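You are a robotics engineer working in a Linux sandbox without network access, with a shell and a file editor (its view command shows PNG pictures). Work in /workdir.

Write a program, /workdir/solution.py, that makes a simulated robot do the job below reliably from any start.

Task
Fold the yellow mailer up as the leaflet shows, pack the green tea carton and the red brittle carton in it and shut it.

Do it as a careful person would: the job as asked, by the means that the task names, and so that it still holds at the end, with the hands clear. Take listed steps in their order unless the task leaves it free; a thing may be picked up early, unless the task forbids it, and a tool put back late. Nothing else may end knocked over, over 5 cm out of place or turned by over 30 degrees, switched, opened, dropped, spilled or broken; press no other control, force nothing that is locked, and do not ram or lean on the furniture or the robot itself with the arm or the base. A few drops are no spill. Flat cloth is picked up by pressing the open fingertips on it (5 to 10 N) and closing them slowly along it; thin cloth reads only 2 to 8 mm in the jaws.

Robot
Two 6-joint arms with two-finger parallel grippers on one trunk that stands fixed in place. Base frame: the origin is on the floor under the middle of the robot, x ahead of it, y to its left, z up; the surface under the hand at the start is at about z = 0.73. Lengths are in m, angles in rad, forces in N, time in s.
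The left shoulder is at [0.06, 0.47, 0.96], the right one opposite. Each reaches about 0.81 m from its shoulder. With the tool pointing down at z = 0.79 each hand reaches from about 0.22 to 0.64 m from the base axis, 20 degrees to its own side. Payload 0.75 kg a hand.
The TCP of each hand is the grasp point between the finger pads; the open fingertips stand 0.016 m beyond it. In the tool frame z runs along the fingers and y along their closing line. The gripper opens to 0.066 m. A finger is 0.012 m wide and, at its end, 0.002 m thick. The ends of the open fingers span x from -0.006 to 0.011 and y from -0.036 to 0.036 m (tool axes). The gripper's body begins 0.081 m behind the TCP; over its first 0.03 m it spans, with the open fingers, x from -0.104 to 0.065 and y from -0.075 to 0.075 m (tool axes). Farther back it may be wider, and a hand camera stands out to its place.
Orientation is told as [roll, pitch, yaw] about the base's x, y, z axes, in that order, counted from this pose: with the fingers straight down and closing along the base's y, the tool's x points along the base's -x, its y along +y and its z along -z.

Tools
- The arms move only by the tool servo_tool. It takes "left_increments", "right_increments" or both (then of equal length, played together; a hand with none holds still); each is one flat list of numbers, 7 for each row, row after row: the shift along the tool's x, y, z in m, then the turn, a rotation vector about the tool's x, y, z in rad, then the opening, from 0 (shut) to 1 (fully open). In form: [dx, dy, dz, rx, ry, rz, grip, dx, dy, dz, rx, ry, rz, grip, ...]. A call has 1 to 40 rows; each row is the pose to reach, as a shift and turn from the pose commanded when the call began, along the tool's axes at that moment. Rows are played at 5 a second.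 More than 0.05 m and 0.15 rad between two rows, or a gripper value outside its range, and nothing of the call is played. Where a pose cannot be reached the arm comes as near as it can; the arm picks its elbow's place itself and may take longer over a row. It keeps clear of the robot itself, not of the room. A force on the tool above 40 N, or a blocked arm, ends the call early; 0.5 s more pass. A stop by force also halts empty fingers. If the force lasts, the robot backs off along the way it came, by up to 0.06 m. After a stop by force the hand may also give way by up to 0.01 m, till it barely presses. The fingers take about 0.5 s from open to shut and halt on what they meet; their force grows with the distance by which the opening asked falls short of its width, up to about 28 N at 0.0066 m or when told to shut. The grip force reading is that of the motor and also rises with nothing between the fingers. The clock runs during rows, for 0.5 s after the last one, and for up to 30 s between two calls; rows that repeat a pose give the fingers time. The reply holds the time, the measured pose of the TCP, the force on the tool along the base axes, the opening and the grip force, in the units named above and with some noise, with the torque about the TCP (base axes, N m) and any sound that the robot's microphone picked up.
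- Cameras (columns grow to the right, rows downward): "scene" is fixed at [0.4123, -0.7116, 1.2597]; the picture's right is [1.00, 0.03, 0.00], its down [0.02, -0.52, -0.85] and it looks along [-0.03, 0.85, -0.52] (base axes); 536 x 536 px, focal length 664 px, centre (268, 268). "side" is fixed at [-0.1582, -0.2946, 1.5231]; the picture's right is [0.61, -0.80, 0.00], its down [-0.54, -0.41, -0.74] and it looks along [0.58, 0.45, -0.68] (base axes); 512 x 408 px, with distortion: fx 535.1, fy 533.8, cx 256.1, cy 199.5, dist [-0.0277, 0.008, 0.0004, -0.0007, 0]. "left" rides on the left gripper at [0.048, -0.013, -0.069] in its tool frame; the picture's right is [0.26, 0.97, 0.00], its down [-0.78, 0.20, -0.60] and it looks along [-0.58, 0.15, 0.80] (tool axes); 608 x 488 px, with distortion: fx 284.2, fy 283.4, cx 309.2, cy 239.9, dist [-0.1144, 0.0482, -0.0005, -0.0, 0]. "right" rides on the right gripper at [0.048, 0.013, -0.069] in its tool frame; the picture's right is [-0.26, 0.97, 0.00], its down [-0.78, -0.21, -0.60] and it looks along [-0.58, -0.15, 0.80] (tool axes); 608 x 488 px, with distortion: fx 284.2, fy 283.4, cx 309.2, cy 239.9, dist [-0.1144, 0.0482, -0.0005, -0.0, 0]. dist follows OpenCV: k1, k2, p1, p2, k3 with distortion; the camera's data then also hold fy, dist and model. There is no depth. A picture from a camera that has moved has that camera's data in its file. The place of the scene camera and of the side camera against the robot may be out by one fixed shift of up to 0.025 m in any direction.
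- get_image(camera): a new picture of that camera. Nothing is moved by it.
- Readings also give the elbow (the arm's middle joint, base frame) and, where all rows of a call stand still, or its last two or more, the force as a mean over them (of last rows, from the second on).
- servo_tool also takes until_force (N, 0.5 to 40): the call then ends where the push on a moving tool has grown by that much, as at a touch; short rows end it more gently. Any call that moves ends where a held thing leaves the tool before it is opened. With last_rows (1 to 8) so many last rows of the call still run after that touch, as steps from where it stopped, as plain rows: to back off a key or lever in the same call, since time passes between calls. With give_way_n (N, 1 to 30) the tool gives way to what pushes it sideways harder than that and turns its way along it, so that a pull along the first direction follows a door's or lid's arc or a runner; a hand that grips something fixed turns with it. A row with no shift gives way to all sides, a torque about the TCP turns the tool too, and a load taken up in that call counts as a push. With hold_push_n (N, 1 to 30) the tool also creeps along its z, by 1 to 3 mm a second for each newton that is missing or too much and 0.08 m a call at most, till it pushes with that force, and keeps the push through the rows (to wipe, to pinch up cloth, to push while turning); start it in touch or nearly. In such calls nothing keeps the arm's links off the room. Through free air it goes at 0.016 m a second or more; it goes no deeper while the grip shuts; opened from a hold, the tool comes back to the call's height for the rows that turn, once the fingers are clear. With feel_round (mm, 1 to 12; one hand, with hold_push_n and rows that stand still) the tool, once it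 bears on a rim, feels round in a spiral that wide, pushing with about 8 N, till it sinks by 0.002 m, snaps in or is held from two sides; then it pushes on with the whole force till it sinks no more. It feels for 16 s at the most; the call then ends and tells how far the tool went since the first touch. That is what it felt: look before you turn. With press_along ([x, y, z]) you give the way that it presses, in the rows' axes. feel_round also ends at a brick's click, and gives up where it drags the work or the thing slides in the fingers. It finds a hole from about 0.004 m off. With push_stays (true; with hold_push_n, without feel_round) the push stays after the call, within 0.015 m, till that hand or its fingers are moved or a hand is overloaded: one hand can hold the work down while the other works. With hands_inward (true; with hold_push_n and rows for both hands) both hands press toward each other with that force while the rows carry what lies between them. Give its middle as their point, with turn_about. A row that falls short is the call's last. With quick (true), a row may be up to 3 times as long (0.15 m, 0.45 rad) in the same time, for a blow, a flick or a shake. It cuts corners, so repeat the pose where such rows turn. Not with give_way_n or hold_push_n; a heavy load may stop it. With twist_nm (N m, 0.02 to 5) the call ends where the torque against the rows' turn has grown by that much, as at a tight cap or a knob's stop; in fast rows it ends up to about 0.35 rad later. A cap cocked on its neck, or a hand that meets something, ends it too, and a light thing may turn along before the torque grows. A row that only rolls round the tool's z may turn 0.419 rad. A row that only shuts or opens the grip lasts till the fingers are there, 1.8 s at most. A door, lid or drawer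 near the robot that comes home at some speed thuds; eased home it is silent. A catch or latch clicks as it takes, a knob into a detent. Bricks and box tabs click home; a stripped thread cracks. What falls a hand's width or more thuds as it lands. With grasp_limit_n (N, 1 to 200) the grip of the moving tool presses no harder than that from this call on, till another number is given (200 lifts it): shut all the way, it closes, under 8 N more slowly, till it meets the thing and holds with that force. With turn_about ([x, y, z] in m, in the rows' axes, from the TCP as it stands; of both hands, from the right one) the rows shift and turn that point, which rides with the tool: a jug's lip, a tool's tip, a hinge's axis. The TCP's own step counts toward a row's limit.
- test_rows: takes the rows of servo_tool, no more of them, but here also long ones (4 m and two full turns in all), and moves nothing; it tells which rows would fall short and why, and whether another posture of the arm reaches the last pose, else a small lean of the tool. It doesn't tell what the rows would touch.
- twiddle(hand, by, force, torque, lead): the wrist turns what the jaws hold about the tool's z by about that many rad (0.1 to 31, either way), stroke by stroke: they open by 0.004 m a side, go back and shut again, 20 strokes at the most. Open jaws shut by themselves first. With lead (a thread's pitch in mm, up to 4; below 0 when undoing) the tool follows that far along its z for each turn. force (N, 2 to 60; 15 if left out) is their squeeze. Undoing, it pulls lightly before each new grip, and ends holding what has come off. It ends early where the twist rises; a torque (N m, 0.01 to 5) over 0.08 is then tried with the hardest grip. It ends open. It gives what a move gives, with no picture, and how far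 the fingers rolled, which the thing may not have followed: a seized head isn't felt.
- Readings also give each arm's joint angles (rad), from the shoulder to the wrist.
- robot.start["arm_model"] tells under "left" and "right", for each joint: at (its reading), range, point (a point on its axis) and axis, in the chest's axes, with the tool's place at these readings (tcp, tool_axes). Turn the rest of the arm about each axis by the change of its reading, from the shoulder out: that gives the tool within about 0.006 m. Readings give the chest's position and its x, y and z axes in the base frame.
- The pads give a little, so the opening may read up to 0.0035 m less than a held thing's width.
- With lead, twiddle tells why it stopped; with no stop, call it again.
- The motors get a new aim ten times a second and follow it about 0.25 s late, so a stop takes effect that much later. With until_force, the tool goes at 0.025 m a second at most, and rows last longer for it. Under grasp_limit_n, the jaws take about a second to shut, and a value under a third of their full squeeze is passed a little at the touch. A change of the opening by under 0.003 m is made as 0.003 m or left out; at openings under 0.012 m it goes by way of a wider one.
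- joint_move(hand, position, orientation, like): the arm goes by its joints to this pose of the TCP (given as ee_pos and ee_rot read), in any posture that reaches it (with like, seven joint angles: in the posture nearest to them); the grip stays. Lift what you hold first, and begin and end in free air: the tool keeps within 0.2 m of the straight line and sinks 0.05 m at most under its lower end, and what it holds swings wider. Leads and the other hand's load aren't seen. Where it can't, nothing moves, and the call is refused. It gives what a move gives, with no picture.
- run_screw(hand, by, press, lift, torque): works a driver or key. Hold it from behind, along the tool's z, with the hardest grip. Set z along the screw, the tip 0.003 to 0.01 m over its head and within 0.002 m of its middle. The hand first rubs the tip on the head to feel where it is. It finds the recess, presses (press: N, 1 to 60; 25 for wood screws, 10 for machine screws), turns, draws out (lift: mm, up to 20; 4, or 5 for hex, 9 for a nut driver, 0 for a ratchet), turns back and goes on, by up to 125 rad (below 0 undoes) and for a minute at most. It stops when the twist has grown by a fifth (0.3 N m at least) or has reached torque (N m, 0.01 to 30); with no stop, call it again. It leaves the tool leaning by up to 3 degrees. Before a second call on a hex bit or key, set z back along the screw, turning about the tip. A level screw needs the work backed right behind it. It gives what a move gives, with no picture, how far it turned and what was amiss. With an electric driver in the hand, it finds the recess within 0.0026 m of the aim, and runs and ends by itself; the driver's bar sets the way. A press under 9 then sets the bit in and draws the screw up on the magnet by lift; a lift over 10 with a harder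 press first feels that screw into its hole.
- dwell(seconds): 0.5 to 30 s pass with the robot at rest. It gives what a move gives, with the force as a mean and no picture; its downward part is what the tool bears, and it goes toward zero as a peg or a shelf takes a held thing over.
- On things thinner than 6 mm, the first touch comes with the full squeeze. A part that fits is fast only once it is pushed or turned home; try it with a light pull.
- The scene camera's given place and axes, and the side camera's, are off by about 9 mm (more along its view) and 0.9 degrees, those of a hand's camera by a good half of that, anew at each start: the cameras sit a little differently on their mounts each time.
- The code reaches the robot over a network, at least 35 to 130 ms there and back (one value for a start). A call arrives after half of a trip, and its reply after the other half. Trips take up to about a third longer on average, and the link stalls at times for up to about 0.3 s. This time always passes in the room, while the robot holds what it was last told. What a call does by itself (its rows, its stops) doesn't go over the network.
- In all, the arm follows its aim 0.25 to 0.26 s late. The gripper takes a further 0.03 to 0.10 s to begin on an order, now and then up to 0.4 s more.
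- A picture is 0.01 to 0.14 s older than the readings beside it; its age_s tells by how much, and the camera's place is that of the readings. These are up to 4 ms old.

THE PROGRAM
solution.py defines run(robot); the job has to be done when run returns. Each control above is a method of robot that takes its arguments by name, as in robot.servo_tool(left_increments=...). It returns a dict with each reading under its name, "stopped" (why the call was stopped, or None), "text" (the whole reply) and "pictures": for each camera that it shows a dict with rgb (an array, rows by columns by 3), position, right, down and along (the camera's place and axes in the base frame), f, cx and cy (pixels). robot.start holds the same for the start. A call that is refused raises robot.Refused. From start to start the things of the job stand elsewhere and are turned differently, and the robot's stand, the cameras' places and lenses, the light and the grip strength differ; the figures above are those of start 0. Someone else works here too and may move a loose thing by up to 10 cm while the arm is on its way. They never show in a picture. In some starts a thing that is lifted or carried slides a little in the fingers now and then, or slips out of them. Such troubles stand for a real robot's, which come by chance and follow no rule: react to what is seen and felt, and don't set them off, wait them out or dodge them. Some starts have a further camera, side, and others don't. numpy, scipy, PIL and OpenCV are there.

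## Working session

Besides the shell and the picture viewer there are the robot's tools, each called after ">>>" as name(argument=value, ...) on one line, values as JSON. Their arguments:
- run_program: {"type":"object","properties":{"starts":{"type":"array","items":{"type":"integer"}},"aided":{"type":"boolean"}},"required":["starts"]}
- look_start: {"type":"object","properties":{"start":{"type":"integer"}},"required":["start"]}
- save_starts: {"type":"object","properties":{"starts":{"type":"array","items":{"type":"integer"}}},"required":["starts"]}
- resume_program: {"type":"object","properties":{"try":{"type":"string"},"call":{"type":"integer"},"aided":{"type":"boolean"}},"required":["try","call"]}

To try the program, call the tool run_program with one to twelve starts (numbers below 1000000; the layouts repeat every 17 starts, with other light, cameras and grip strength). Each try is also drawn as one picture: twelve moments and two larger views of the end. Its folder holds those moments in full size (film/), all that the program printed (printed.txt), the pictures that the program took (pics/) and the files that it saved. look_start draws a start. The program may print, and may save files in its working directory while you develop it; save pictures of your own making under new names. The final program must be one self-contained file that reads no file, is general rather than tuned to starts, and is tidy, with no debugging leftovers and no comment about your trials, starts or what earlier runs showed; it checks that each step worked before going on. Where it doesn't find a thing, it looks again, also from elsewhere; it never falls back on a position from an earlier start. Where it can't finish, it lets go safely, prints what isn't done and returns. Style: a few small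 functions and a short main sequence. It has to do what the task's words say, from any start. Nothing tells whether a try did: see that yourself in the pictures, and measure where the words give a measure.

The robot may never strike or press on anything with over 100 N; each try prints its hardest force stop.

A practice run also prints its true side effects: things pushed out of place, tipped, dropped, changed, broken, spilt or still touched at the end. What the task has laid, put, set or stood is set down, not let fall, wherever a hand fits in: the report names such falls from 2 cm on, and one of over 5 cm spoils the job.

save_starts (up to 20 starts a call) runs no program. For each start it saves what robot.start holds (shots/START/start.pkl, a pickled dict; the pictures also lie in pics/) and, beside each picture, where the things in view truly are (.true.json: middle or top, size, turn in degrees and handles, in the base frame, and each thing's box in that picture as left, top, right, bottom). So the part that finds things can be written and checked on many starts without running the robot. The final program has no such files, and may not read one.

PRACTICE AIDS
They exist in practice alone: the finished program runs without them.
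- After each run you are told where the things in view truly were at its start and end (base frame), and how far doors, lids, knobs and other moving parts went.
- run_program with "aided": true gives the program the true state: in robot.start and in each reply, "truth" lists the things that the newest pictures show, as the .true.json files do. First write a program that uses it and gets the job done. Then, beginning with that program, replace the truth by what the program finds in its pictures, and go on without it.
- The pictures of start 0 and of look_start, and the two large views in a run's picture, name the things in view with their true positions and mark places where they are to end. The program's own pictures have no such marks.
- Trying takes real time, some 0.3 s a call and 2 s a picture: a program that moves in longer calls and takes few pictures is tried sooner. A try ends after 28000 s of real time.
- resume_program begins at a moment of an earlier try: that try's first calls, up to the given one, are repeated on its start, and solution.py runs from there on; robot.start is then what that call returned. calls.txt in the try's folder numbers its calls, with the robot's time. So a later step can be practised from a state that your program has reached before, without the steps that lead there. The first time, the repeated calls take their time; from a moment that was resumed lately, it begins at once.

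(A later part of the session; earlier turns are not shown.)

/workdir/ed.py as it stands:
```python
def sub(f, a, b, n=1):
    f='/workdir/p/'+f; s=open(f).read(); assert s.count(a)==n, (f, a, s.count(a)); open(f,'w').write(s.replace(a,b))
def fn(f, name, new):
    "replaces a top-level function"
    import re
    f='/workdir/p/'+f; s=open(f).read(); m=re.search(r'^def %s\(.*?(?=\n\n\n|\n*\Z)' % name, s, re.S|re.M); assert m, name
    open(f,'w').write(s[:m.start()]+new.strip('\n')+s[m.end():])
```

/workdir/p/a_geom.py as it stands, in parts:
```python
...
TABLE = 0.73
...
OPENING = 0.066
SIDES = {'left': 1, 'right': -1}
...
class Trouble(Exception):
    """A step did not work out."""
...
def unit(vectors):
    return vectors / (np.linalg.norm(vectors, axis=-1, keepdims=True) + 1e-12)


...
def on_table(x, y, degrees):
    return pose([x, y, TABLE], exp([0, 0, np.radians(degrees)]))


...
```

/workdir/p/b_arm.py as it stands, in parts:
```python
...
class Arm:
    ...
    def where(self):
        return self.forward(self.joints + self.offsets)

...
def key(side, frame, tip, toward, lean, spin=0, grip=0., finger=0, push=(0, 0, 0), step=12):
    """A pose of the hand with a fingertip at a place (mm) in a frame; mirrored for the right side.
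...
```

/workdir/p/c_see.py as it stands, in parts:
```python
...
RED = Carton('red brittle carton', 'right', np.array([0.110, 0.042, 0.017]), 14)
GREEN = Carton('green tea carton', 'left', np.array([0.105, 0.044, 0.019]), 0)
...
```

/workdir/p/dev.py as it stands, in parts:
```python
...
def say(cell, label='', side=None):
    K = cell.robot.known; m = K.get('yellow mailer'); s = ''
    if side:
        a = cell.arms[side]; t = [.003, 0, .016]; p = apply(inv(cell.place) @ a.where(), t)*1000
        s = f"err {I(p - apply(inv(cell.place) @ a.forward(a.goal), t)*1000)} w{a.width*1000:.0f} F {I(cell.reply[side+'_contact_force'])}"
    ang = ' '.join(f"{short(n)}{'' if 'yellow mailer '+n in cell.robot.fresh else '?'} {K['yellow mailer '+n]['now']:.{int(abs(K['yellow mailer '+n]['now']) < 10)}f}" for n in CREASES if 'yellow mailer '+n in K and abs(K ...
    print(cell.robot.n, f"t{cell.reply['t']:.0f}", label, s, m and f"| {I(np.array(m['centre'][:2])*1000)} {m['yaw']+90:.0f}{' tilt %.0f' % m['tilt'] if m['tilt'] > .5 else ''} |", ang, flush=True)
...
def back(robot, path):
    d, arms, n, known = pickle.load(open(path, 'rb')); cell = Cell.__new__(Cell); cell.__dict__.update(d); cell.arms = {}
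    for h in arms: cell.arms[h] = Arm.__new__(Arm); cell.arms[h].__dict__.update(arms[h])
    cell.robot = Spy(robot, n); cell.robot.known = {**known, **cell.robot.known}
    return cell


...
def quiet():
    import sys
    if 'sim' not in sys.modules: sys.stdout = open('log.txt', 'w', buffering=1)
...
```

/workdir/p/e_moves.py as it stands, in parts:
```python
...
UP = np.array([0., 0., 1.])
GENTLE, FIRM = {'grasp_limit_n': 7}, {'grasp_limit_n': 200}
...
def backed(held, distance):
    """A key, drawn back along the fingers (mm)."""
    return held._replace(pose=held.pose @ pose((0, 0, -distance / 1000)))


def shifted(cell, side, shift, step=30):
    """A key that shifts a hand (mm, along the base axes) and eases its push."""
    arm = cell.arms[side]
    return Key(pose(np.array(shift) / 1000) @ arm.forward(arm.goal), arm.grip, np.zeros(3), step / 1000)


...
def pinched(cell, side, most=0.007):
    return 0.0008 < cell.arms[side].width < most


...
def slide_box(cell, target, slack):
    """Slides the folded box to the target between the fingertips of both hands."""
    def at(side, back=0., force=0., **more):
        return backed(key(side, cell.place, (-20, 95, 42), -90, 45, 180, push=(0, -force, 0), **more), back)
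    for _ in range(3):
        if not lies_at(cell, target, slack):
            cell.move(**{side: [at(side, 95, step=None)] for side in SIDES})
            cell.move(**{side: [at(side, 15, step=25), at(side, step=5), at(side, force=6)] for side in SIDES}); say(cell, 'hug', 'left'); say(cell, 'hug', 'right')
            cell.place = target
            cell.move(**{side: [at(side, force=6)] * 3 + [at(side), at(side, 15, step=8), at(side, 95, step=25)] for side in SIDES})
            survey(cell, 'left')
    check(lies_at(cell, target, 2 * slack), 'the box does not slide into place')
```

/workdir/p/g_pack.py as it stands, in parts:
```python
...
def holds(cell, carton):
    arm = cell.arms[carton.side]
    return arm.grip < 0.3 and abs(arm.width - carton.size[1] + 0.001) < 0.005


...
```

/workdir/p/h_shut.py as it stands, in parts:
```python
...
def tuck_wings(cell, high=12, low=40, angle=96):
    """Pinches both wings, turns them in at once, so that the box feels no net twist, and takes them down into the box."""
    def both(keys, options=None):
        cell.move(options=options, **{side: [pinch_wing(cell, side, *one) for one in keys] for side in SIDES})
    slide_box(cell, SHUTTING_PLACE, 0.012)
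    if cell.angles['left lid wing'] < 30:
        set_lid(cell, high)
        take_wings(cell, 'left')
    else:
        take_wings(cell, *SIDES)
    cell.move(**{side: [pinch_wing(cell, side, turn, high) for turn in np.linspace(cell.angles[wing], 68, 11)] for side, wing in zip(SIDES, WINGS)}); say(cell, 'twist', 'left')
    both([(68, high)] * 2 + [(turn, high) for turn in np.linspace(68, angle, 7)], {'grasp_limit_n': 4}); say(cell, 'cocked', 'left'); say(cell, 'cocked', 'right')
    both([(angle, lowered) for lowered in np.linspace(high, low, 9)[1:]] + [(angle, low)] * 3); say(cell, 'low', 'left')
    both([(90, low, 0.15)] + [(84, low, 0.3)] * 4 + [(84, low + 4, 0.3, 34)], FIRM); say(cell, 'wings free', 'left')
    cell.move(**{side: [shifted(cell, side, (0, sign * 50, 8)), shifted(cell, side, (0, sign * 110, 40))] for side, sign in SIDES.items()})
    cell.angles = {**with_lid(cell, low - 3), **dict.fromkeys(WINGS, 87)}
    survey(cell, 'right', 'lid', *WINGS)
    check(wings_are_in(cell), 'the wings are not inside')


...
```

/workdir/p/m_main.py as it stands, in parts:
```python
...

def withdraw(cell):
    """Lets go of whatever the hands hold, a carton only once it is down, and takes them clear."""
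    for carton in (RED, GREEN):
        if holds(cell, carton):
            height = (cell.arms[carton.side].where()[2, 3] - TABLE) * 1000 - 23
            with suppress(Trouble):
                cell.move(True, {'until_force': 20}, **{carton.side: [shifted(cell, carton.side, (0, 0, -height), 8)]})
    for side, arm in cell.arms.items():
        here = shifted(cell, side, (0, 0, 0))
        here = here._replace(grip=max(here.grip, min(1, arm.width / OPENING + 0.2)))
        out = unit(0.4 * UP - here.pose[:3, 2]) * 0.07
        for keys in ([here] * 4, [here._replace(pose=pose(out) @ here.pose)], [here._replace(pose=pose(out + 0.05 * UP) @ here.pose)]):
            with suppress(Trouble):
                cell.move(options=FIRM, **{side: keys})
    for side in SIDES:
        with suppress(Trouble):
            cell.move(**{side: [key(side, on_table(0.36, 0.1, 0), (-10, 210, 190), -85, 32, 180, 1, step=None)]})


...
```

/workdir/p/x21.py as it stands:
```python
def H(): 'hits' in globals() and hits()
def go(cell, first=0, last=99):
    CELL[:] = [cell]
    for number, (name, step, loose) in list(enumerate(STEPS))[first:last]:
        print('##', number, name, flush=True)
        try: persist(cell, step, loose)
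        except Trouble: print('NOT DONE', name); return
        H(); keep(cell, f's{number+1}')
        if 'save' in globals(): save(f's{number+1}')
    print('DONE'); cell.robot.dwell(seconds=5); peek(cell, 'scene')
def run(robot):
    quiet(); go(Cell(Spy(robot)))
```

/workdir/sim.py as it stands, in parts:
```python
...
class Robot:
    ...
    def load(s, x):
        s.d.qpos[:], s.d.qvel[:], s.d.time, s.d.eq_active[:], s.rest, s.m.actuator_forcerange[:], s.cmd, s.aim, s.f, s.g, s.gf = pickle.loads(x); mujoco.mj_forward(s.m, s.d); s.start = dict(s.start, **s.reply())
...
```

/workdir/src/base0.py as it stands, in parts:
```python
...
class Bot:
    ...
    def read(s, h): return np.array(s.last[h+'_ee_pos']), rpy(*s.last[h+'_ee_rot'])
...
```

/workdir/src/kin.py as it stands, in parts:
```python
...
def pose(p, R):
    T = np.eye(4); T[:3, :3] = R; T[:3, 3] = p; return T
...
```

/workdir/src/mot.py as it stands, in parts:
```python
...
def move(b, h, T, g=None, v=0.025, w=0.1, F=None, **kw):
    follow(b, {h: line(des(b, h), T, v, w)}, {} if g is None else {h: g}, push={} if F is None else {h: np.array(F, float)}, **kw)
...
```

```bash
cd /workdir && cat an15.py; python3 an15.py runs/057_start91 314 330; grep "^TEXT 3[12]" runs/057_start91/log.txt | cut -c1-330 | head -4; sed -n 314,330p runs/057_start91/calls.txt
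```

```text
import sys,pickle,numpy as np
np.set_printoptions(precision=3,suppress=True,linewidth=200)
f=open(sys.argv[1]+'/track.pkl','rb'); a,b=int(sys.argv[2]),int(sys.argv[3])
while 1:
    try: n,t,st,d=pickle.load(f)
    except EOFError: break
    if a<=n<=b:
        print(n,round(t,1),st)
        for h,v in d.items(): print('   ',h[0],np.array(v['ee_pos']),np.array(v['ee_rot']).round(2),v['contact_force'],v['moment'],v['width'],np.array(v['joint angles']).round(2), ((np.array(v['joint angles'])[[0,1,3,4,5,6]]+v['offsets']-v['goal'])*1000).round())
314 592.5 None
    l [0.405 0.16  0.869] [ 0.31 -0.4  -1.81] [-5.9, 6.8, 0.5] [-0.1, -0.16, 0.01] 0.0016 [ 0.64  0.29  0.    1.95  0.48  0.5  -1.48] [ -2.   1.  -1.   4.  -0. -13.]
    r [ 0.39  -0.099  0.867] [-0.26 -0.4   1.64] [-1.1, -2.4, 2.2] [-0.13, 0.06, 0.09] 0.0016 [ 0.8   0.37  0.    1.82  0.22  0.51 -0.96] [  5.   7. -14.  -5.  -1.  -2.]
315 595.8 None
    l [0.355 0.127 0.86 ] [ 0.15 -0.63 -0.63] [-3.2, 6.1, 0.6] [0.11, 0.04, -0.12] 0.002 [ 1.02  0.27  0.    2.09 -1.02  0.43  1.31] [  2.  -1.   9. -17.  -6.   8.]
    r [ 0.352 -0.065  0.865] [-0.12 -0.67  0.39] [-1.2, -2.5, 4.2] [-0.11, 0.04, 0.1] 0.0016 [ 1.15  0.44  0.    1.8  -0.92  0.69  1.47] [ -1.  -1.  -3. -13.  -1.   4.]
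316 598.2 None
    l [0.354 0.112 0.856] [-0.14 -0.67 -0.25] [-2.2, 10.9, 0.2] [0.04, 0.04, 0.07] 0.0064 [ 1.03  0.3   0.    2.08 -1.17  0.38  1.77] [-14.   1.   6.   3.   6.   1.]
    r [ 0.35  -0.045  0.862] [ 0.18 -0.7   0.02] [-5.2, -11.1, 3.2] [-0.05, -0.01, -0.18] 0.006 [ 1.17  0.46  0.    1.8  -1.02  0.63  1.85] [-4. -4.  5. -6.  4.  2.]
317 601.4 stopped in row 11 (left hand): the held thing left the tool; the commanded pose is now the measured one
    l [0.324 0.105 0.819] [ 0.06 -1.14 -0.44] [-1.0, -0.7, 1.0] [-0.05, 0.08, -0.03] 0.0 [ 1.26  0.55  0.    2.23 -2.08  0.94  2.77] [  7.   1.   5. -11.   5.   6.]
    r [ 0.324 -0.033  0.831] [ 0.18 -1.2   0.05] [1.3, 0.5, 0.8] [-0.14, 0.16, 0.01] 0.0056 [ 1.36  0.68  0.    1.88 -1.75  1.01  2.6 ] [ -6.  -4.  -0. -22.   3.   7.]
318 602.2 None
    l [0.324 0.103 0.818] [ 0.06 -1.13 -0.45] [-1.9, 2.4, -4.1] [-0.03, -0.05, 0.03] 0.0 [ 1.26  0.55  0.    2.23 -2.08  0.93  2.76] [ 7.  1.  1. -9. -3. -3.]
    r [ 0.323 -0.033  0.828] [ 0.15 -1.18  0.09] [0.5, -6.8, 4.9] [0.01, -0.13, -0.11] 0.0056 [ 1.36  0.69  0.    1.88 -1.74  1.    2.58] [ -3.  -0.  -5.  -6.  -4. -12.]
319 604.4 None
    l [0.285 0.109 0.829] [ 0.17 -1.2  -0.56] [0.8, -15.7, -4.8] [0.23, 0.09, -0.28] 0.0176 [ 1.4   0.54  0.    2.29 -1.99  1.05  2.77] [ 25.  -7.  -8. -40. -11.   6.]
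    r [ 0.281 -0.039  0.833] [ 0.06 -1.25  0.17] [3.6, 16.5, -4.6] [-0.23, 0.18, 0.09] 0.0208 [ 1.48  0.69  0.    1.92 -1.68  1.13  2.6 ] [ 15.   5.  -6. -25. -12.   4.]
320 605.5 stopped in row 3 (right hand): the force on the tool passed its limit at 44 N (the readings are from after the stop) (hand on the robot's body); the commanded pose is now the measured one
    l [0.27  0.111 0.846] [ 0.1  -1.23 -0.58] [0.8, 5.1, 3.0] [-0.03, -0.11, -0.02] 0.0192 [ 1.42  0.48  0.    2.37 -2.08  1.07  2.83] [ 171.  210. -326.   47.  -19.  -65.]
    r [ 0.278 -0.047  0.852] [ 0.17 -1.27  0.12] [0.0, -5.5, 3.3] [0.05, 0.13, 0.09] 0.0236 [ 1.48  0.61  0.    2.02 -1.77  1.12  2.66] [  62.  227. -361.    6.  -15. -101.]
321 607.1 None
    l [0.268 0.108 0.846] [ 0.11 -1.23 -0.6 ] [1.0, 3.0, 2.4] [-0.06, -0.09, -0.16] 0.032 [ 1.42  0.48  0.    2.37 -2.09  1.07  2.83] [ 4.  2. -4. -5. -1. -2.]
    r [ 0.277 -0.045  0.853] [ 0.18 -1.27  0.11] [1.7, -1.8, 3.0] [0.06, 0.04, 0.02] 0.024 [ 1.48  0.61  0.    2.01 -1.77  1.12  2.66] [ 1.  0. -3. -2.  1.  1.]
322 608.2 None
    l [0.218 0.133 0.888] [ 0.1  -1.23 -0.59] [0.8, -3.9, -5.3] [0.0, 0.15, -0.1] 0.0324 [ 1.6   0.27  0.    2.49 -1.86  1.09  2.72] [ 1.  0. -1. -4. -4.  0.]
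    r [ 0.277 -0.044  0.854] [ 0.19 -1.27  0.1 ] [-0.2, -1.0, 2.4] [0.05, 0.14, 0.06] 0.024 [ 1.48  0.61  0.    2.01 -1.77  1.12  2.66] [ 1.  0. -6. -2.  1.  1.]
323 609.3 None
    l [0.217 0.131 0.938] [ 0.11 -1.23 -0.6 ] [1.1, 1.3, -5.2] [-0.03, -0.03, -0.02] 0.0324 [ 1.61  0.08  0.    2.47 -1.76  1.04  2.49] [ 6.  2. -4. -4. -7. -1.]
    r [ 0.277 -0.044  0.853] [ 0.19 -1.27  0.1 ] [0.3, -1.5, 3.4] [0.03, 0.11, 0.08] 0.024 [ 1.48  0.61  0.    2.01 -1.77  1.12  2.66] [ 1.  0. -8. -2.  1.  1.]
324 610.7 None
    l [0.217 0.131 0.938] [ 0.1  -1.23 -0.6 ] [2.2, 2.0, -4.3] [0.06, 0.07, -0.14] 0.0324 [ 1.61  0.08  0.    2.47 -1.76  1.04  2.49] [ 6.  2. -4. -3. -6. -1.]
    r [ 0.277 -0.044  0.853] [ 0.19 -1.27  0.1 ] [0.2, 1.0, 1.4] [0.03, -0.05, -0.05] 0.0368 [ 1.48  0.61  0.    2.01 -1.77  1.12  2.66] [ 1.  0. -6. -2.  1.  1.]
325 611.5 None
    l [0.217 0.131 0.938] [ 0.1  -1.24 -0.6 ] [1.1, 0.7, -3.0] [0.01, 0.06, -0.15] 0.0324 [ 1.61  0.08  0.    2.47 -1.76  1.04  2.49] [ 6.  2. -4. -3. -6. -1.]
    r [ 0.277 -0.044  0.853] [ 0.19 -1.27  0.1 ] [-0.6, 0.8, 2.0] [0.03, -0.03, -0.06] 0.0368 [ 1.48  0.61  0.    2.01 -1.77  1.12  2.66] [-147.  153.  -83. -163.  -73.   87.]
326 612.2 None
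    l [0.217 0.131 0.939] [ 0.1  -1.24 -0.6 ] [1.2, 0.3, -3.7] [-0.01, 0.07, -0.11] 0.0324 [ 1.61  0.08  0.    2.47 -1.76  1.04  2.49] [ 0.  0. -3.  3. -1. -3.]
    r [ 0.277 -0.044  0.853] [ 0.19 -1.27  0.1 ] [2.0, 1.6, -0.1] [0.0, -0.03, 0.04] 0.0368 [ 1.48  0.61  0.    2.01 -1.77  1.12  2.66] [-147.  288.  -72. -222.  -80.  244.]
328 618.9 None
    l [0.352 0.319 0.931] [-0.53 -0.07  0.02] [0.7, -1.1, -4.0] [0.06, 0.1, -0.02] 0.0636 [ 0.18 -0.1   0.    2.24  0.65  0.94 -0.2 ] [ 3. -5.  2.  2. -9. -5.]
    r [ 0.277 -0.045  0.853] [ 0.18 -1.27  0.11] [0.6, 2.5, -0.2] [0.03, 0.02, 0.01] 0.0368 [ 1.48  0.61  0.    2.01 -1.77  1.12  2.66] [-0.  1.  2.  0.  1. -1.]
330 624.8 None
    l [0.353 0.319 0.932] [-0.54 -0.07  0.02] [0.6, -0.7, -2.8] [0.05, 0.06, 0.01] 0.0636 [ 0.18 -0.1   0.    2.23  0.65  0.94 -0.21] [  2.  -7.   0.   5. -11.  -9.]
    r [ 0.348 -0.122  0.931] [ 0.53 -0.   -0.08] [1.6, 1.2, -3.9] [-0.09, 0.09, -0.01] 0.066 [0.73 0.17 0.   1.89 0.53 0.75 0.48] [ 2. -7.  0.  4. -2. -1.]
TEXT 317 ['stopped in row 11 (left hand): the held thing left the tool; the commanded pose is now the measured one']
TEXT 320 ['stops so far: 1, the hardest at 44 N', "stopped in row 3 (right hand): the force on the tool passed its limit at 44 N (the readings are from after the stop) (hand on the robot's body); the commanded pose is now the measured one"]
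TEXT 321 ['stops so far: 1, the hardest at 44 N']
TEXT 322 ['stops so far: 1, the hardest at 44 N']
314 592.5 s servo_tool
315 595.8 s servo_tool
316 598.2 s servo_tool
317 601.4 s servo_tool
318 602.2 s servo_tool
319 604.4 s servo_tool
320 605.5 s servo_tool
321 607.1 s servo_tool
322 608.2 s servo_tool
323 609.3 s servo_tool
324 610.7 s servo_tool
325 611.5 s servo_tool
326 612.2 s servo_tool
327 613.0 s joint_move
328 618.9 s servo_tool
329 619.6 s joint_move
330 624.8 s servo_tool
```

View /workdir/runs/057_start91/film.png

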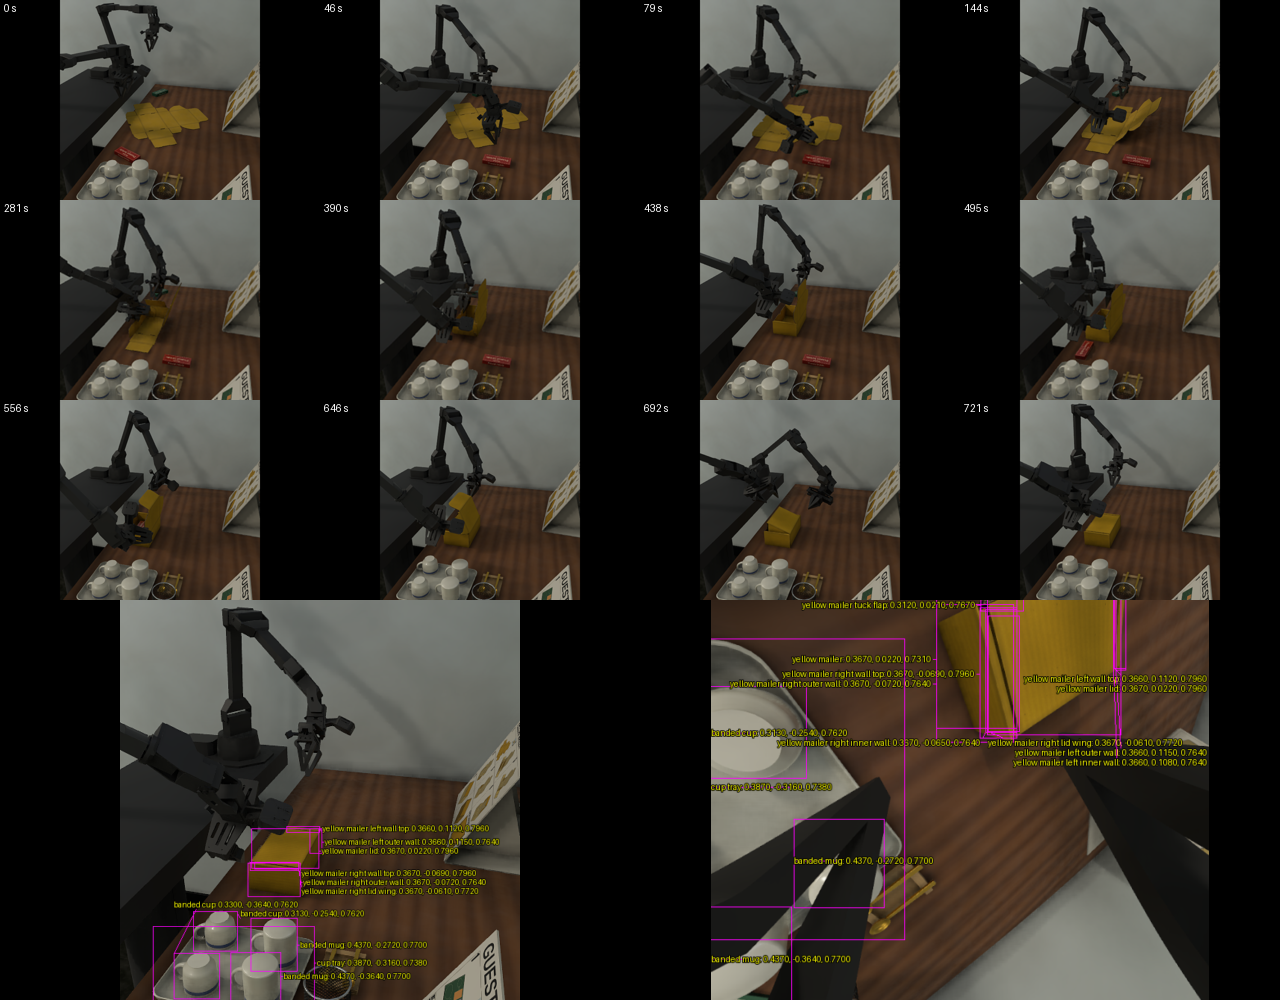

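```bash
cd /workdir && python3 - <<'E'
import pickle,glob
exec(''.join(open(f'p/{f}.py').read() for f in ('a_geom','b_arm')))
for n in range(1,14):
    d,a,c,K=pickle.load(open(f'runs/057_start91/s{n}.state','rb')); print(n,c,[ (k,K[k]['centre'],K[k]['yaw']) for k in K if 'cup' in k or 'mug' in k])
E
./lg 057_start91 1 2 | cut -c1-160; ./lg 057_start91 8 11 | cut -c1-160;  ./lg 057_start91 12 13 | grep -v "^TEXT" | tail -22 | cut -c1-160
```

```text
1 26 [('banded cup', [0.332, -0.274, 0.762], -174.0)]
2 42 [('banded cup', [0.332, -0.274, 0.762], -174.0), ('banded mug', [0.439, -0.274, 0.77], -174.0), ('cup tray', [0.39, -0.32, 0.738], -90.0)]
3 49 [('banded cup', [0.332, -0.274, 0.762], -174.0), ('banded mug', [0.439, -0.274, 0.77], -174.0), ('cup tray', [0.39, -0.32, 0.738], -90.0)]
4 106 [('banded cup', [0.332, -0.274, 0.762], -174.0), ('banded mug', [0.439, -0.274, 0.77], -174.0), ('cup tray', [0.39, -0.32, 0.738], -90.0)]
5 131 [('banded cup', [0.332, -0.274, 0.762], -174.0), ('banded mug', [0.439, -0.274, 0.77], -174.0), ('cup tray', [0.39, -0.32, 0.738], -90.0)]
6 141 [('banded cup', [0.332, -0.274, 0.762], -174.0), ('banded mug', [0.439, -0.274, 0.77], -174.0), ('cup tray', [0.39, -0.32, 0.738], -90.0)]
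7 181 [('banded cup', [0.332, -0.274, 0.762], -174.0), ('banded mug', [0.439, -0.274, 0.77], -174.0), ('cup tray', [0.39, -0.32, 0.738], -90.0)]
8 218 [('banded cup', [0.332, -0.274, 0.762], -174.0), ('banded mug', [0.439, -0.274, 0.77], -174.0), ('cup tray', [0.39, -0.32, 0.738], -90.0)]
9 236 [('banded cup', [0.332, -0.274, 0.762], -174.0), ('banded mug', [0.439, -0.274, 0.77], -174.0), ('cup tray', [0.39, -0.32, 0.738], -90.0)]
10 266 [('banded cup', [0.332, -0.274, 0.762], -174.0), ('banded mug', [0.439, -0.274, 0.77], -174.0), ('cup tray', [0.39, -0.32, 0.738], -90.0)]
11 288 [('banded cup', [0.332, -0.274, 0.762], -174.0), ('banded mug', [0.439, -0.274, 0.77], -174.0), ('cup tray', [0.39, -0.32, 0.738], -90.0)]
12 304 [('banded cup', [0.332, -0.274, 0.762], -174.0), ('banded mug', [0.439, -0.274, 0.77], -174.0), ('cup tray', [0.39, -0.32, 0.738], -90.0)]
13 375 [('banded cup', [0.33, -0.364, 0.762], 177.0), ('banded mug', [0.437, -0.364, 0.77], 177.0), ('cup tray', [0.387, -0.316, 0.738], -90.0)]
## 1 put the red carton aside
     located None 354,-149
     located None 354,-149
     hover True 1,2,0,0,0,20 14
36 t38 gripped 14 err -3,-1,-3 w42 F 1,1,3 | 368,155 32 | 
     red 356,-147,730 -24 true 351,-151,739 156 tilt 0
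38 t43 set err 1,1,0 w42 F -2,-2,2 | 368,155 32 | 
     red 560,-135,730 0 true 557,-137,738 180 tilt 0
     located None 558,-131
## 2 put the green carton aside
     located (0.32, 0.32) 310,528
## 8 fetch the red carton
     located None 560,-133
     located None 558,-131
     hover True 2,0,0,0,0,10 14
229 t446 gripped 14 err 1,-3,-3 w42 F 2,2,2 | 371,118 0 | 
     red 561,-132,730 -1 true 558,-138,739 179 tilt 0
231 t452 set err -4,-1,-3 w42 F 0,0,2 | 371,118 0 | 
     red 335,-115,730 90 true 329,-120,738 -90 tilt 0
236   SEE 174 0.65 372,119,0 moved 0,0,0 vs 1,1,0
## 9 pack the green carton
238 t461 hug err 1,0,-1 w0 F -4,8,3 | 372,118 0 | 
238 t461 hug err 3,1,2 w0 F -4,-11,3 | 372,118 0 | 
243   SEE 170 0.64 354,59,-1 moved -1,-1,-1 vs 0,2,0
     located (0.32, 0.32) 311,528
     hover True 1,-4,0,0,0,-28 0
254 t478 gripped 0 err -4,-1,-2 w43 F 0,2,5 | 354,57 -1 | 
     gre 311,524,730 59 true 311,525,739 59 tilt 0
257 t491 set err 4,-3,3 w43 F 1,-1,6 | 357,55 -1 tilt 2 | BW 87 lid -5.7
     gre 347,59,733 -91 true 356,57,742 -94 tilt 0
266   SEE 199 0.69 360,64,-4 moved 6,5,-3 vs 0,2,0
     in box 0.50
## 10 pack the red carton
     located None 330,-117
     located None 329,-116
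     hover True 0,-3,0,0,0,-28 14
277 t513 gripped 14 err -2,-3,-2 w42 F -3,-3,5 | 360,62 -4 | lid? -1.3
     red 329,-119,730 89 true 324,-120,738 -91 tilt 0
279 t518 set err -3,1,0 w42 F -5,-8,4 | 363,60 -3 | 
     red 353,64,752 86 true 350,65,760 -94 tilt 0
288   SEE 200 0.68 364,61,-2 moved 4,-3,1 vs 1,2,0
     in box 0.83
## 11 fold the tuck flap
290 t531 hug err 2,0,-2 w0 F -6,8,4 | 363,59 -2 | BW? 89
290 t531 hug err 0,1,1 w0 F -3,-9,3 | 363,59 -2 | 
295   SEE 159 0.64 360,26,0 moved -4,0,0 vs -1,2,0 RWT 90
297 t542 pinched err 1,0,0 w2 F -4,5,2 | 361,23 0 | 
298 t547 twist err -2,0,-3 w2 F -6,4,4 | 364,24 0 | lid 0.7 TF 114 LLW -3.1
299 t553 tuck free err -1,-1,0 w40 F 4,-2,-5 | 363,25 -1 | TF 60
304   SEE 173 0.72 365,26,0 moved 4,0,0 vs 2,1,1 TF 61 LLW -2
     anchored right 0,-1,0,-3,-2,0
334   SEE 227 0.75 364,-68,6 moved 4,-100,9 vs 2,3,0 lid 19 TF 46 LWT 96 LLW 53 RWT 95 RLW 47
339   SEE 240 0.74 363,-69,6 moved -1,-2,0 vs 1,2,0 lid 24(20) LIW 85
341 t641 hug err 2,-1,1 w0 F -1,8,4 | 364,-72 6 | BW? 89 lid? 20 TF? 46 LLW 56 RLW 54
341 t641 hug err 4,0,2 w0 F -2,-9,5 | 364,-72 6 | 
346   SEE 189 0.68 363,26,0 moved -1,0,0 vs 0,2,0 lid 23(20)
347 t653 pinched err 2,0,-1 w2 F -2,2,2 | 364,24 -1 | LLW 54 RLW 50
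348 t656 twist err 0,0,-1 w2 F -2,7,1 | 363,25 0 | LLW 68 RLW 67
349 t658 cocked err 2,5,-3 w7 F -2,10,2 | 366,27 0 | lid 13 TF 49 LLW 95 RLW 90
349 t658 cocked err 4,-3,0 w6 F -4,-10,1 | 366,27 0 | 
350 t661 low err 2,4,-3 w8 F 1,3,3 | 367,28 -1 | LLW 99
351 t663 wings free err -1,0,2 w21 F 2,-4,-3 | 366,25 -1 | LLW 88 RLW 88
356   SEE 121 0.73 366,28,0 moved 3,2,0 vs 0,3,1 TF 45(49)
358 t681 backed err 0,0,-2 w0 F 11,-6,-7 | 366,25 -1 | lid 40
359 t684 bent err 2,0,3 w46 F 2,7,0 | 367,25 0 | lid 45 TF 118
360 t686 in err 3,-3,-1 w41 F -2,1,6 | 368,23 0 | lid 62
361 t688 in err 4,-5,0 w41 F 0,2,5 | 368,22 0 | lid 69
367   SEE 135 0.67 368,23,1 moved 2,-5,1 vs 1,1,1 TF 94(103) RLW 90
369 t706 pressed err 1,-2,-3 w0 F 1,1,6 | 367,22 0 | BW 91 lid 89 TF 90
375   SEE 239 0.78 367,25,1 moved -1,2,0 vs 0,3,1 TF 86(90) LWT 96 RWT 95
DONE
377 t713 peek  | 367,22 0 | 
```

```bash
cd /workdir && for s in 83 93; do ./lg 057_start$s 8 9 | cut -c1-130; done; ./lg 057_start89 10 11 | cut -c1-130; grep -h "cocked" runs/05[67]_*/log.txt | grep LLW | sed 's/.*| \([0-9,]* -\?[0-9]*\|[0-9,]* [0-9]*\).*LLW/\1 LLW/' | tr '\n' ';'; echo; grep -h "hover\|located (" runs/057*/log.txt | awk '{print $1,$2}' | sort | uniq -c
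```

```text
## 8 fetch the red carton
     located None 558,-138
     located None 557,-137
     hover True 4,0,0,0,0,-18 14
255 t498 gripped 14 err 2,1,0 w41 F -8,-5,2 | 368,124 3 | 
     red 561,-138,730 -1 true 557,-132,739 -180 tilt 0
TEXT 256 ['stopped in row 14 (right hand): the held thing left the tool']
Trouble: stopped in row 14 (right hand): the held thing left the tool.
256 t503 TROUBLE  | 368,124 3 | 
     anchored left -1,0,2,0,-3,-1
     anchored right 1,-1,1,-5,2,-2
270   SEE 159 0.73 375,121,2 moved 1,1,0 vs 7,-3,-1
275   SEE 186 0.75 374,121,2 moved -1,0,0 vs 6,-3,-1
     located None 417,-127
     located None 417,-127
     hover True -1,0,0,0,0,-7 14
286 t528 gripped 14 err -2,-3,-2 w41 F -4,-4,3 | 368,124 3 | 
     red 417,-127,730 56 true 414,-124,739 -123 tilt 0
288 t532 set err -5,-2,-3 w41 F -3,-4,6 | 368,124 3 | 
     red 335,-115,730 90 true 327,-112,738 -89 tilt 0
293   SEE 136 0.68 374,121,2 moved 0,0,0 vs 6,-3,-1
## 9 pack the green carton
295 t541 hug err 2,1,0 w0 F -4,9,3 | 369,126 2 | 
295 t541 hug err 1,2,2 w0 F -4,-11,5 | 369,126 2 | 
300   SEE 125 0.63 355,59,0 moved 0,-1,0 vs 5,-4,-1
     located (0.32, 0.32) 389,502
     hover True -1,-2,0,0,0,-34 0
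311 t560 gripped 0 err -3,-1,-3 w43 F -1,0,4 | 350,63 1 | BW 90
     gre 388,500,730 0 true 377,503,739 1 tilt 0
314 t571 set err 1,-5,3 w43 F -3,1,4 | 354,61 1 | BW 86 lid -6.1
     gre 348,59,733 90 true 350,65,742 90 tilt 0
323   SEE 146 0.68 359,61,0 moved 4,2,0 vs 4,-4,0
     in box 0.59
## 8 fetch the red carton
     located None 560,-133
     located None 560,-133
     hover True 1,-1,0,0,0,-19 14
235 t459 gripped 14 err -1,-3,-4 w42 F -3,-2,3 | 369,120 1 | 
     red 561,-133,730 -1 true 556,-139,739 -180 tilt 0
TEXT 236 ['stopped in row 7 (right hand): the held thing left the tool']
Trouble: stopped in row 7 (right hand): the held thing left the tool.
236 t462 TROUBLE  | 369,120 1 | 
     anchored left 0,2,1,1,5,6
     anchored right -1,0,0,2,4,6
250   SEE 200 0.73 373,121,1 moved 0,1,0 vs 4,1,0
255   SEE 225 0.76 373,121,1 moved 0,0,0 vs 4,1,0
     located None 554,-136
     located None 554,-137
     hover True 1,0,0,0,0,-9 14
266 t486 gripped 14 err 0,-4,-4 w42 F 0,0,1 | 369,120 1 | 
     red 555,-137,730 0 true 552,-143,739 -180 tilt 0
268 t491 set err -3,-1,-4 w42 F -1,-1,2 | 369,120 1 | 
     red 335,-115,730 90 true 328,-118,738 -89 tilt 0
273   SEE 162 0.66 373,121,1 moved 0,0,0 vs 4,1,0
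## 9 pack the green carton
275 t501 hug err 1,0,-1 w0 F -4,7,5 | 370,120 1 | 
275 t501 hug err 1,1,1 w0 F -6,-13,4 | 370,120 1 | 
280   SEE 161 0.68 354,59,0 moved -1,-1,0 vs 2,0,0
     located (0.32, 0.32) 391,502
     hover True -2,-1,0,0,0,-10 0
291 t521 gripped 0 err -4,-1,-3 w0 F 0,1,1 | 352,59 0 | 
     gre 388,500,730 0 true 448,492,739 0 tilt 0
Trouble: the green tea carton is not in the fingers.
291 t521 TROUBLE  | 352,59 0 | 
303   SEE 197 0.72 356,59,0 moved 1,0,0 vs 4,0,0
308   SEE 204 0.73 355,60,0 moved -1,0,0 vs 3,1,0
317   SEE 180 0.70 355,59,0 moved 0,0,0 vs 3,0,0
     in box 0.00
     located (0.32, 0.32) 452,494
     hover True -3,-2,0,0,0,-26 0
328 t561 gripped 0 err -2,-1,-2 w43 F 0,1,4 | 352,59 0 | 
     gre 449,493,730 1 true 448,491,740 0 tilt 0
331 t572 set err 2,-2,5 w43 F -4,6,9 | 357,54 1 | lid -5.1
     gre 348,60,733 90 true 350,66,742 87 tilt 0
340   SEE 184 0.71 360,60,-1 moved 5,0,-1 vs 3,1,0
     in box 0.70
## 10 pack the red carton
     located None 333,-116
     located None 333,-116
     hover True 0,-3,0,0,0,-12 14
252 t499 gripped 14 err -2,-3,-3 w0 F -2,-3,2 | 361,62 -1 | lid? -1.4
     red 333,-119,730 90 true 396,-189,738 92 tilt 0
Trouble: the red brittle carton is not in the fingers.
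252 t499 TROUBLE  | 361,62 -1 | 
264   SEE 222 0.74 363,59,-1 moved 0,1,0 vs 2,-3,0
269   SEE 228 0.76 362,59,-1 moved 0,0,0 vs 1,-3,0
278   SEE 180 0.70 362,58,-1 moved 0,-1,0 vs 1,-4,0
     in box 0.00
     located None 396,-192
284 t532 hug err 1,0,-1 w0 F -4,9,5 | 361,61 -1 | 
284 t532 hug err 1,0,0 w0 F -4,-12,5 | 361,61 -1 | 
289   SEE 157 0.71 358,119,0 moved -2,-1,0 vs 1,-4,0
     located None 396,-193
     hover True 0,0,0,0,0,-12 14
296 t549 gripped 14 err 0,-3,-3 w42 F -4,-3,4 | 357,123 0 | 
     red 397,-193,730 -89 true 396,-189,739 92 tilt 0
298 t557 set err 1,1,-1 w42 F -2,-2,1 | 357,123 0 | 
     red 335,-115,730 90 true 335,-115,738 -89 tilt 0
303   SEE 147 0.65 358,118,0 moved 0,-1,0 vs 1,-5,0
305 t566 hug err 0,0,-1 w0 F -4,9,3 | 357,121 1 | 
305 t566 hug err 2,0,1 w0 F -3,-12,5 | 357,121 1 | 
310   SEE 148 0.69 355,59,0 moved 0,-1,0 vs 1,-4,0
     located None 337,-117
     hover True -1,-2,0,0,0,-17 14
317 t581 gripped 14 err -2,-1,-3 w42 F -1,-1,4 | 354,63 0 | 
     red 336,-118,730 90 true 333,-114,739 -89 tilt 0
319 t587 set err 2,1,2 w42 F 2,2,4 | 363,59 4 | 
     red 348,59,752 90 true 348,63,760 -89 tilt 0
328   SEE 177 0.71 362,52,4 moved 7,-7,4 vs 1,-4,0
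     in box 0.88
## 11 fold the tuck flap
330 t600 hug err 2,0,-1 w0 F -5,9,3 | 362,55 4 | 
330 t600 hug err 1,0,0 w0 F -6,-11,3 | 362,55 4 | 
335   SEE 168 0.73 363,25,1 moved -1,-1,1 vs 1,-4,0
337 t611 pinched err 0,0,0 w2 F -6,5,2 | 365,29 1 | 
338 t616 twist err -1,0,0 w2 F -5,2,5 | 368,28 1 | lid 1.2 TF 115 LLW -6.4
339 t622 tuck free err -1,0,1 w40 F 6,-2,-6 | 367,29 1 | BW 90 TF 61 LLW -3.8
344   SEE 143 0.71 369,26,1 moved 6,1,0 vs 2,-3,0 TF 62
366,34 -1 LLW 94 RLW 87;372,34 -2 LLW 95 RLW 87;370,31 -3 LLW 94 RLW 89;365,38 -4 LLW 96 RLW 86;373,26 -1 LLW 92 RLW 90;371,23 -1 LLW 89 RLW 94;372,35 -2 LLW 94 RLW 87;367,32 -1 LLW 90 RLW 90;368,28 -5 LLW 93 RLW 88;380,32 -1 LLW 92 RLW 87;371,29 -3 LLW 91 RLW 92;367,32 -1 LLW 90 RLW 90;372,35 -2 LLW 93 RLW 89;368,35 -3 LLW 94 RLW 86;372,30 0 LLW 90 RLW 90;362,38 -7 LLW 97 RLW 84;366,27 0 LLW 95 RLW 90;366,29 1 LLW 89 RLW 90;364,35 -3 LLW 93 RLW 87;367,27 -2 LLW 94 RLW 89;375,36 -4 LLW 95 RLW 87;380,32 -2 LLW 94 RLW 86;370,30 -2 LLW 93 RLW 88;
     61 hover True
     14 located (0.32,
```

```bash
cd /workdir && python3 - <<'E'
from ed import *
sub('h_shut.py','''    both([(90, low, 0.15)] + [(84, low, 0.3)] * 4''','''    if not all(pinched(cell, side, 0.011) for side in SIDES):
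        both([(angle, raised) for raised in np.linspace(low, high, 9)]); say(cell, 'raised', 'left')
        both([(90, high, 0.15)] + [(80, high, 0.3)] * 3 + [(76, high, 0.3, 55)], FIRM); say(cell, 'let go', 'left')
        raise Trouble('a wing has slipped out of the fingers')
    both([(90, low, 0.15)] + [(84, low, 0.3)] * 4''')
sub('h_shut.py','''    """Pinches both wings, turns them in at once, so that the box feels no net twist, and takes them down into the box."""''','''    """Pinches both wings, turns them in at once, so that the box feels no net twist, and takes them down into the box.

    Fingers that have lost their wing would be caught behind it, so they go back up before they open.
    """''')
fn('m_main.py','withdraw','''def withdraw(cell):
    """Lets go of whatever the hands hold, a carton only once it is down, and takes them clear."""
    for carton in (RED, GREEN):
        if holds(cell, carton):
            height = (cell.arms[carton.side].where()[2, 3] - TABLE) * 1000 - 23
            with suppress(Trouble):
                cell.move(True, {'until_force': 20}, **{carton.side: [shifted(cell, carton.side, (0, 0, -height), 8)]})
    for side in SIDES:
        here = shifted(cell, side, (0, 0, 0))
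        with suppress(Trouble):
            cell.move(options=FIRM, **{side: [here._replace(grip=max(here.grip, min(1, cell.arms[side].width / OPENING + 0.2)))] * 4})
        for shift in (unit(0.4 * UP - here.pose[:3, 2]) * 70, UP * 60):
            with suppress(Trouble):
                cell.move(**{side: [shifted(cell, side, shift)]})
    for side in SIDES:
        with suppress(Trouble):
            cell.move(**{side: [key(side, on_table(0.36, 0.1, 0), (-10, 210, 190), -85, 32, 180, 1, step=None)]})
''')
sub('e_moves.py','''    """Slides the folded box to the target between the fingertips of both hands."""
    def at(side, back=0., force=0., **more):
        return backed(key(side, cell.place, (-20, 95, 42), -90, 45, 180, push=(0, -force, 0), **more), back)
''','''    """Slides the folded box to the target between the fingertips of both hands.

    The farther right the box stands, the steeper the right hand comes, to stay above the things on that side.
    """
    def at(side, back=0., force=0., **more):
        lean = np.interp(cell.place[1, 3], (-0.04, 0.015), (20, 45)) if side == 'right' else 45
        return backed(key(side, cell.place, (-20, 95, 42), -90, lean, 180, push=(0, -force, 0), **more), back)
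''')
E
cat > p/x22.py <<'E'
def run(robot):
    quiet(); go(back(robot, '/workdir/runs/057_start91/s12.state'), 12)
E
./mkp p/x21.py p/x22.py
```

```text
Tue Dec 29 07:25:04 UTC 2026
```

>>> resume_program(try="057_start91", call=304, aided=true)

```text
start 91: the program ran to its end; ended at 694 s after 66 calls; force stops 0; side effects: none; picture: runs/058_start91/film.png
truly, at the start (base frame, m): yellow mailer middle [0.368, 0.155, 0.731], turned -58.0 degrees; green tea carton middle [0.313, 0.524, 0.739], turned 59.0 degrees; yellow mailer inside top [0.371, 0.157, 0.733], turned -58.0 degrees; red brittle carton middle [0.352, -0.15, 0.738], turned 157.0 degrees; yellow mailer right front ear middle [0.355, 0.011, 0.731], turned to -0.0 degrees (shut 90.0, open 0.0); yellow mailer front wall middle [0.293, 0.108, 0.731], turned to 0.0 degrees (shut 90.0, open 0.0); yellow mailer right outer wall middle [0.435, 0.048, 0.731], turned to -0.0 degrees (shut 90.0, open 0.0); yellow mailer right wall top middle [0.454, 0.018, 0.731], turned to 0.0 degrees (shut 90.0, open 0.0); yellow mailer left front ear middle [0.232, 0.206, 0.731], turned to -0.0 degrees (shut 90.0, open 0.0); yellow mailer right inner wall middle [0.473, -0.012, 0.731], turned to 0.0 degrees (shut 90.0, open 0.0); yellow mailer right back ear middle [0.503, 0.104, 0.731], turned to 0.0 degrees (shut 90.0, open 0.0); yellow mailer left outer wall middle [0.301, 0.262, 0.731], turned to -0.0 degrees (shut 90.0, open 0.0); yellow mailer back wall middle [0.443, 0.203, 0.731], turned to -0.0 degrees (shut 90.0, open 0.0); yellow mailer left wall top middle [0.282, 0.292, 0.731], turned to 0.0 degrees (shut 90.0, open 0.0); yellow mailer left inner wall middle [0.263, 0.322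, 0.731], turned to 0.0 degrees (shut 90.0, open 0.0); banded cup middle [0.332, -0.274, 0.762], turned -174.0 degrees
truly, at the end (base frame, m): yellow mailer middle [0.361, 0.023, 0.731], turned -90.0 degrees; yellow mailer right wall top middle [0.361, -0.067, 0.796], turned to 93.1 degrees (shut 90.0, open 0.0); yellow mailer left wall top middle [0.36, 0.113, 0.796], turned to 94.2 degrees (shut 90.0, open 0.0); banded cup middle [0.332, -0.274, 0.762], turned -174.0 degrees; yellow mailer right outer wall middle [0.361, -0.07, 0.764], turned to 89.6 degrees (shut 90.0, open 0.0); yellow mailer right lid wing middle [0.362, -0.059, 0.772], turned to 89.0 degrees (shut 90.0, open 0.0); yellow mailer left outer wall middle [0.36, 0.117, 0.764], turned to 89.6 degrees (shut 90.0, open 0.0); yellow mailer left lid wing middle [0.36, 0.106, 0.772], turned to 89.0 degrees (shut 90.0, open 0.0); yellow mailer right inner wall middle [0.361, -0.063, 0.764], turned to 86.2 degrees (shut 90.0, open 0.0); yellow mailer left inner wall middle [0.36, 0.11, 0.764], turned to 85.2 degrees (shut 90.0, open 0.0); banded mug middle [0.439, -0.274, 0.77], turned -174.0 degrees; cup tray middle [0.39, -0.32, 0.738], turned -90.0 degrees; yellow mailer lid middle [0.361, 0.023, 0.796], turned to 89.2 degrees (shut 90.0, open 0.0); banded cup middle [0.332, -0.366, 0.762], turned 177.0 degrees; yellow mailer tuck flap middle [0.307, 0.023, 0.767], turned to 90.4 degrees (shut 90.0, open 0.0); banded mug middle [0.439, -0.366, 0.77], turned 177.0 degrees
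truly, parts that move: yellow mailer right front ear turns from 90 (shut) to 0 (open) degrees: -0 at the start, -27.9 to 148.6 on the way, 89.5 at the end; yellow mailer front wall turns from 90 (shut) to 0 (open) degrees: 0 at the start, 0 to 147.2 on the way, 89.2 at the end; yellow mailer right outer wall turns from 90 (shut) to 0 (open) degrees: -0 at the start, -0 to 90.4 on the way, 89.6 at the end; yellow mailer right wall top turns from 90 (shut) to 0 (open) degrees: 0 at the start, -0.5 to 94.9 on the way, 93.1 at the end; yellow mailer left front ear turns from 90 (shut) to 0 (open) degrees: -0 at the start, -27.9 to 153 on the way, 89.5 at the end; yellow mailer right inner wall turns from 90 (shut) to 0 (open) degrees: 0 at the start, 0 to 109.9 on the way, 86.2 at the end; yellow mailer right back ear turns from 90 (shut) to 0 (open) degrees: 0 at the start, -6.7 to 154.6 on the way, 89.5 at the end; yellow mailer left outer wall turns from 90 (shut) to 0 (open) degrees: -0 at the start, -0.4 to 90.4 on the way, 89.6 at the end
```

```bash
cd /workdir; cat runs/058_start91/log.txt | grep -v anchored | cut -c1-170
```

```text
## 12 shut the lid
305 t560 side pinch err 1,0,-2 w2 F -6,3,5 | 364,25 -1 | FW? 89 BW 90 TF 60 LFE 90 LBE 90 LOW 90 LWT 88 LIW 91 RFE? 90 RBE? 90 ROW? 90 RWT 89 RIW? 91
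306 t568 lid down err 1,2,2 w2 F 3,1,0 | 366,24 0 tilt 2 | lid 77 LWT 96 LIW 83 LLW -15 RWT 93 RLW -20
307 t572 lid up err -2,-1,-1 w2 F -6,2,2 | 360,27 -2 | lid 12 LLW 1.1 RLW -7.9
311   SEE 189 0.68 361,29,-2 moved -3,3,-1 vs 1,2,0 LFE 80(90) LBE 78(90) LIW 88(84) RFE 81(90) RBE 80(90) RWT 89(93) RIW 72(91) RLW -0(-8)
312 t580 pinched err 2,4,1 w2 F -4,-4,2 | 361,27 -2 | RIW 86 RLW -1.1
313 t582 handed err -1,1,0 w46 F 6,-1,-6 | 362,27 -2 | 
314 t591 pinched err 2,2,0 w2 F -4,4,2 | 362,27 -2 | 
315 t594 twist err 0,1,-1 w2 F -3,6,3 | 360,28 -4 | LLW 69 RLW 65
316 t597 cocked err 4,6,-2 w7 F -2,10,2 | 365,35 -5 | TF 57 LLW 100 RLW 86
316 t597 cocked err 3,-1,0 w6 F -3,-11,3 | 365,35 -5 | 
317 t600 low err 1,1,-1 w8 F 2,-1,4 | 363,35 -4 | lid 35 LLW 108 RWT 95
318 t602 wings free err 0,2,1 w20 F 2,-4,-4 | 355,25 -8 | LLW 87
323   SEE 109 0.69 355,28,-8 moved -6,-2,-6 vs 0,3,0 TF 56 LFE 80(90) LBE 78(90) LWT 97 LIW 88(84) RFE 80(90) RBE 81(90) RWT 95 RIW 72(85)
TEXT 324 ["right hand out of reach, approached as far as the arm can: row 8 (row 8: the arm would meet the robot's body; short by 0.004 m and 0.035 rad)"]
Trouble: a pose is out of reach.
324 t611 TROUBLE  | 355,25 -8 | 
338   SEE 224 0.76 356,26,-8 moved 1,-2,0 vs 1,1,0 LFE 81(90) LBE 82(90) LIW 89(84) RFE 84(90) RBE 84(90) RIW 72(85)
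343   SEE 194 0.75 356,27,-8 moved -1,1,0 vs 1,2,0 LFE 82(90) LBE 83(90) LIW 89(84) RFE 81(90) RBE 82(90) RIW 73(85)
345 t645 hug err 1,1,0 w0 F -2,9,3 | 355,25 -8 | 
345 t645 hug err 2,0,0 w0 F -3,-10,4 | 355,25 -8 | 
350   SEE 209 0.69 363,26,-1 moved -1,0,-1 vs 1,2,0 LFE 81(90) LBE 82(90) LWT 98(94) RFE 82(90) RBE 81(90) RWT 99(93) RIW 73(86)
351 t655 backed err -1,0,-1 w0 F 10,-5,-6 | 362,24 -1 | 
352 t659 bent err 3,0,4 w46 F 3,7,-1 | 364,24 -1 | lid 44 TF 119 RLW 88
353 t660 in err 1,-2,-2 w41 F -1,1,4 | 364,23 0 | lid 63
354 t662 in err 2,-2,-2 w41 F -1,1,6 | 364,23 0 | lid 71 TF 115
360   SEE 135 0.67 362,24,1 moved -1,-1,2 vs 1,0,1 TF 95(102) LFE 81(90) LBE 81(90) RFE 84(90) RBE 79(90) RWT 100(93) RIW 73(86) RLW 90
362 t680 pressed err 1,-1,-3 w0 F 1,2,5 | 361,23 0 | lid 89 TF 91 LLW 89
368   SEE 229 0.75 361,26,1 moved -1,2,0 vs 0,3,1 TF 86(90) LFE 83(90) LBE 83(90) RFE 82(90) RBE 83(90) RWT 94 RIW 73(86)
STATE s13 at call 368
DONE
370 t686 peek  | 361,23 0 | 
```

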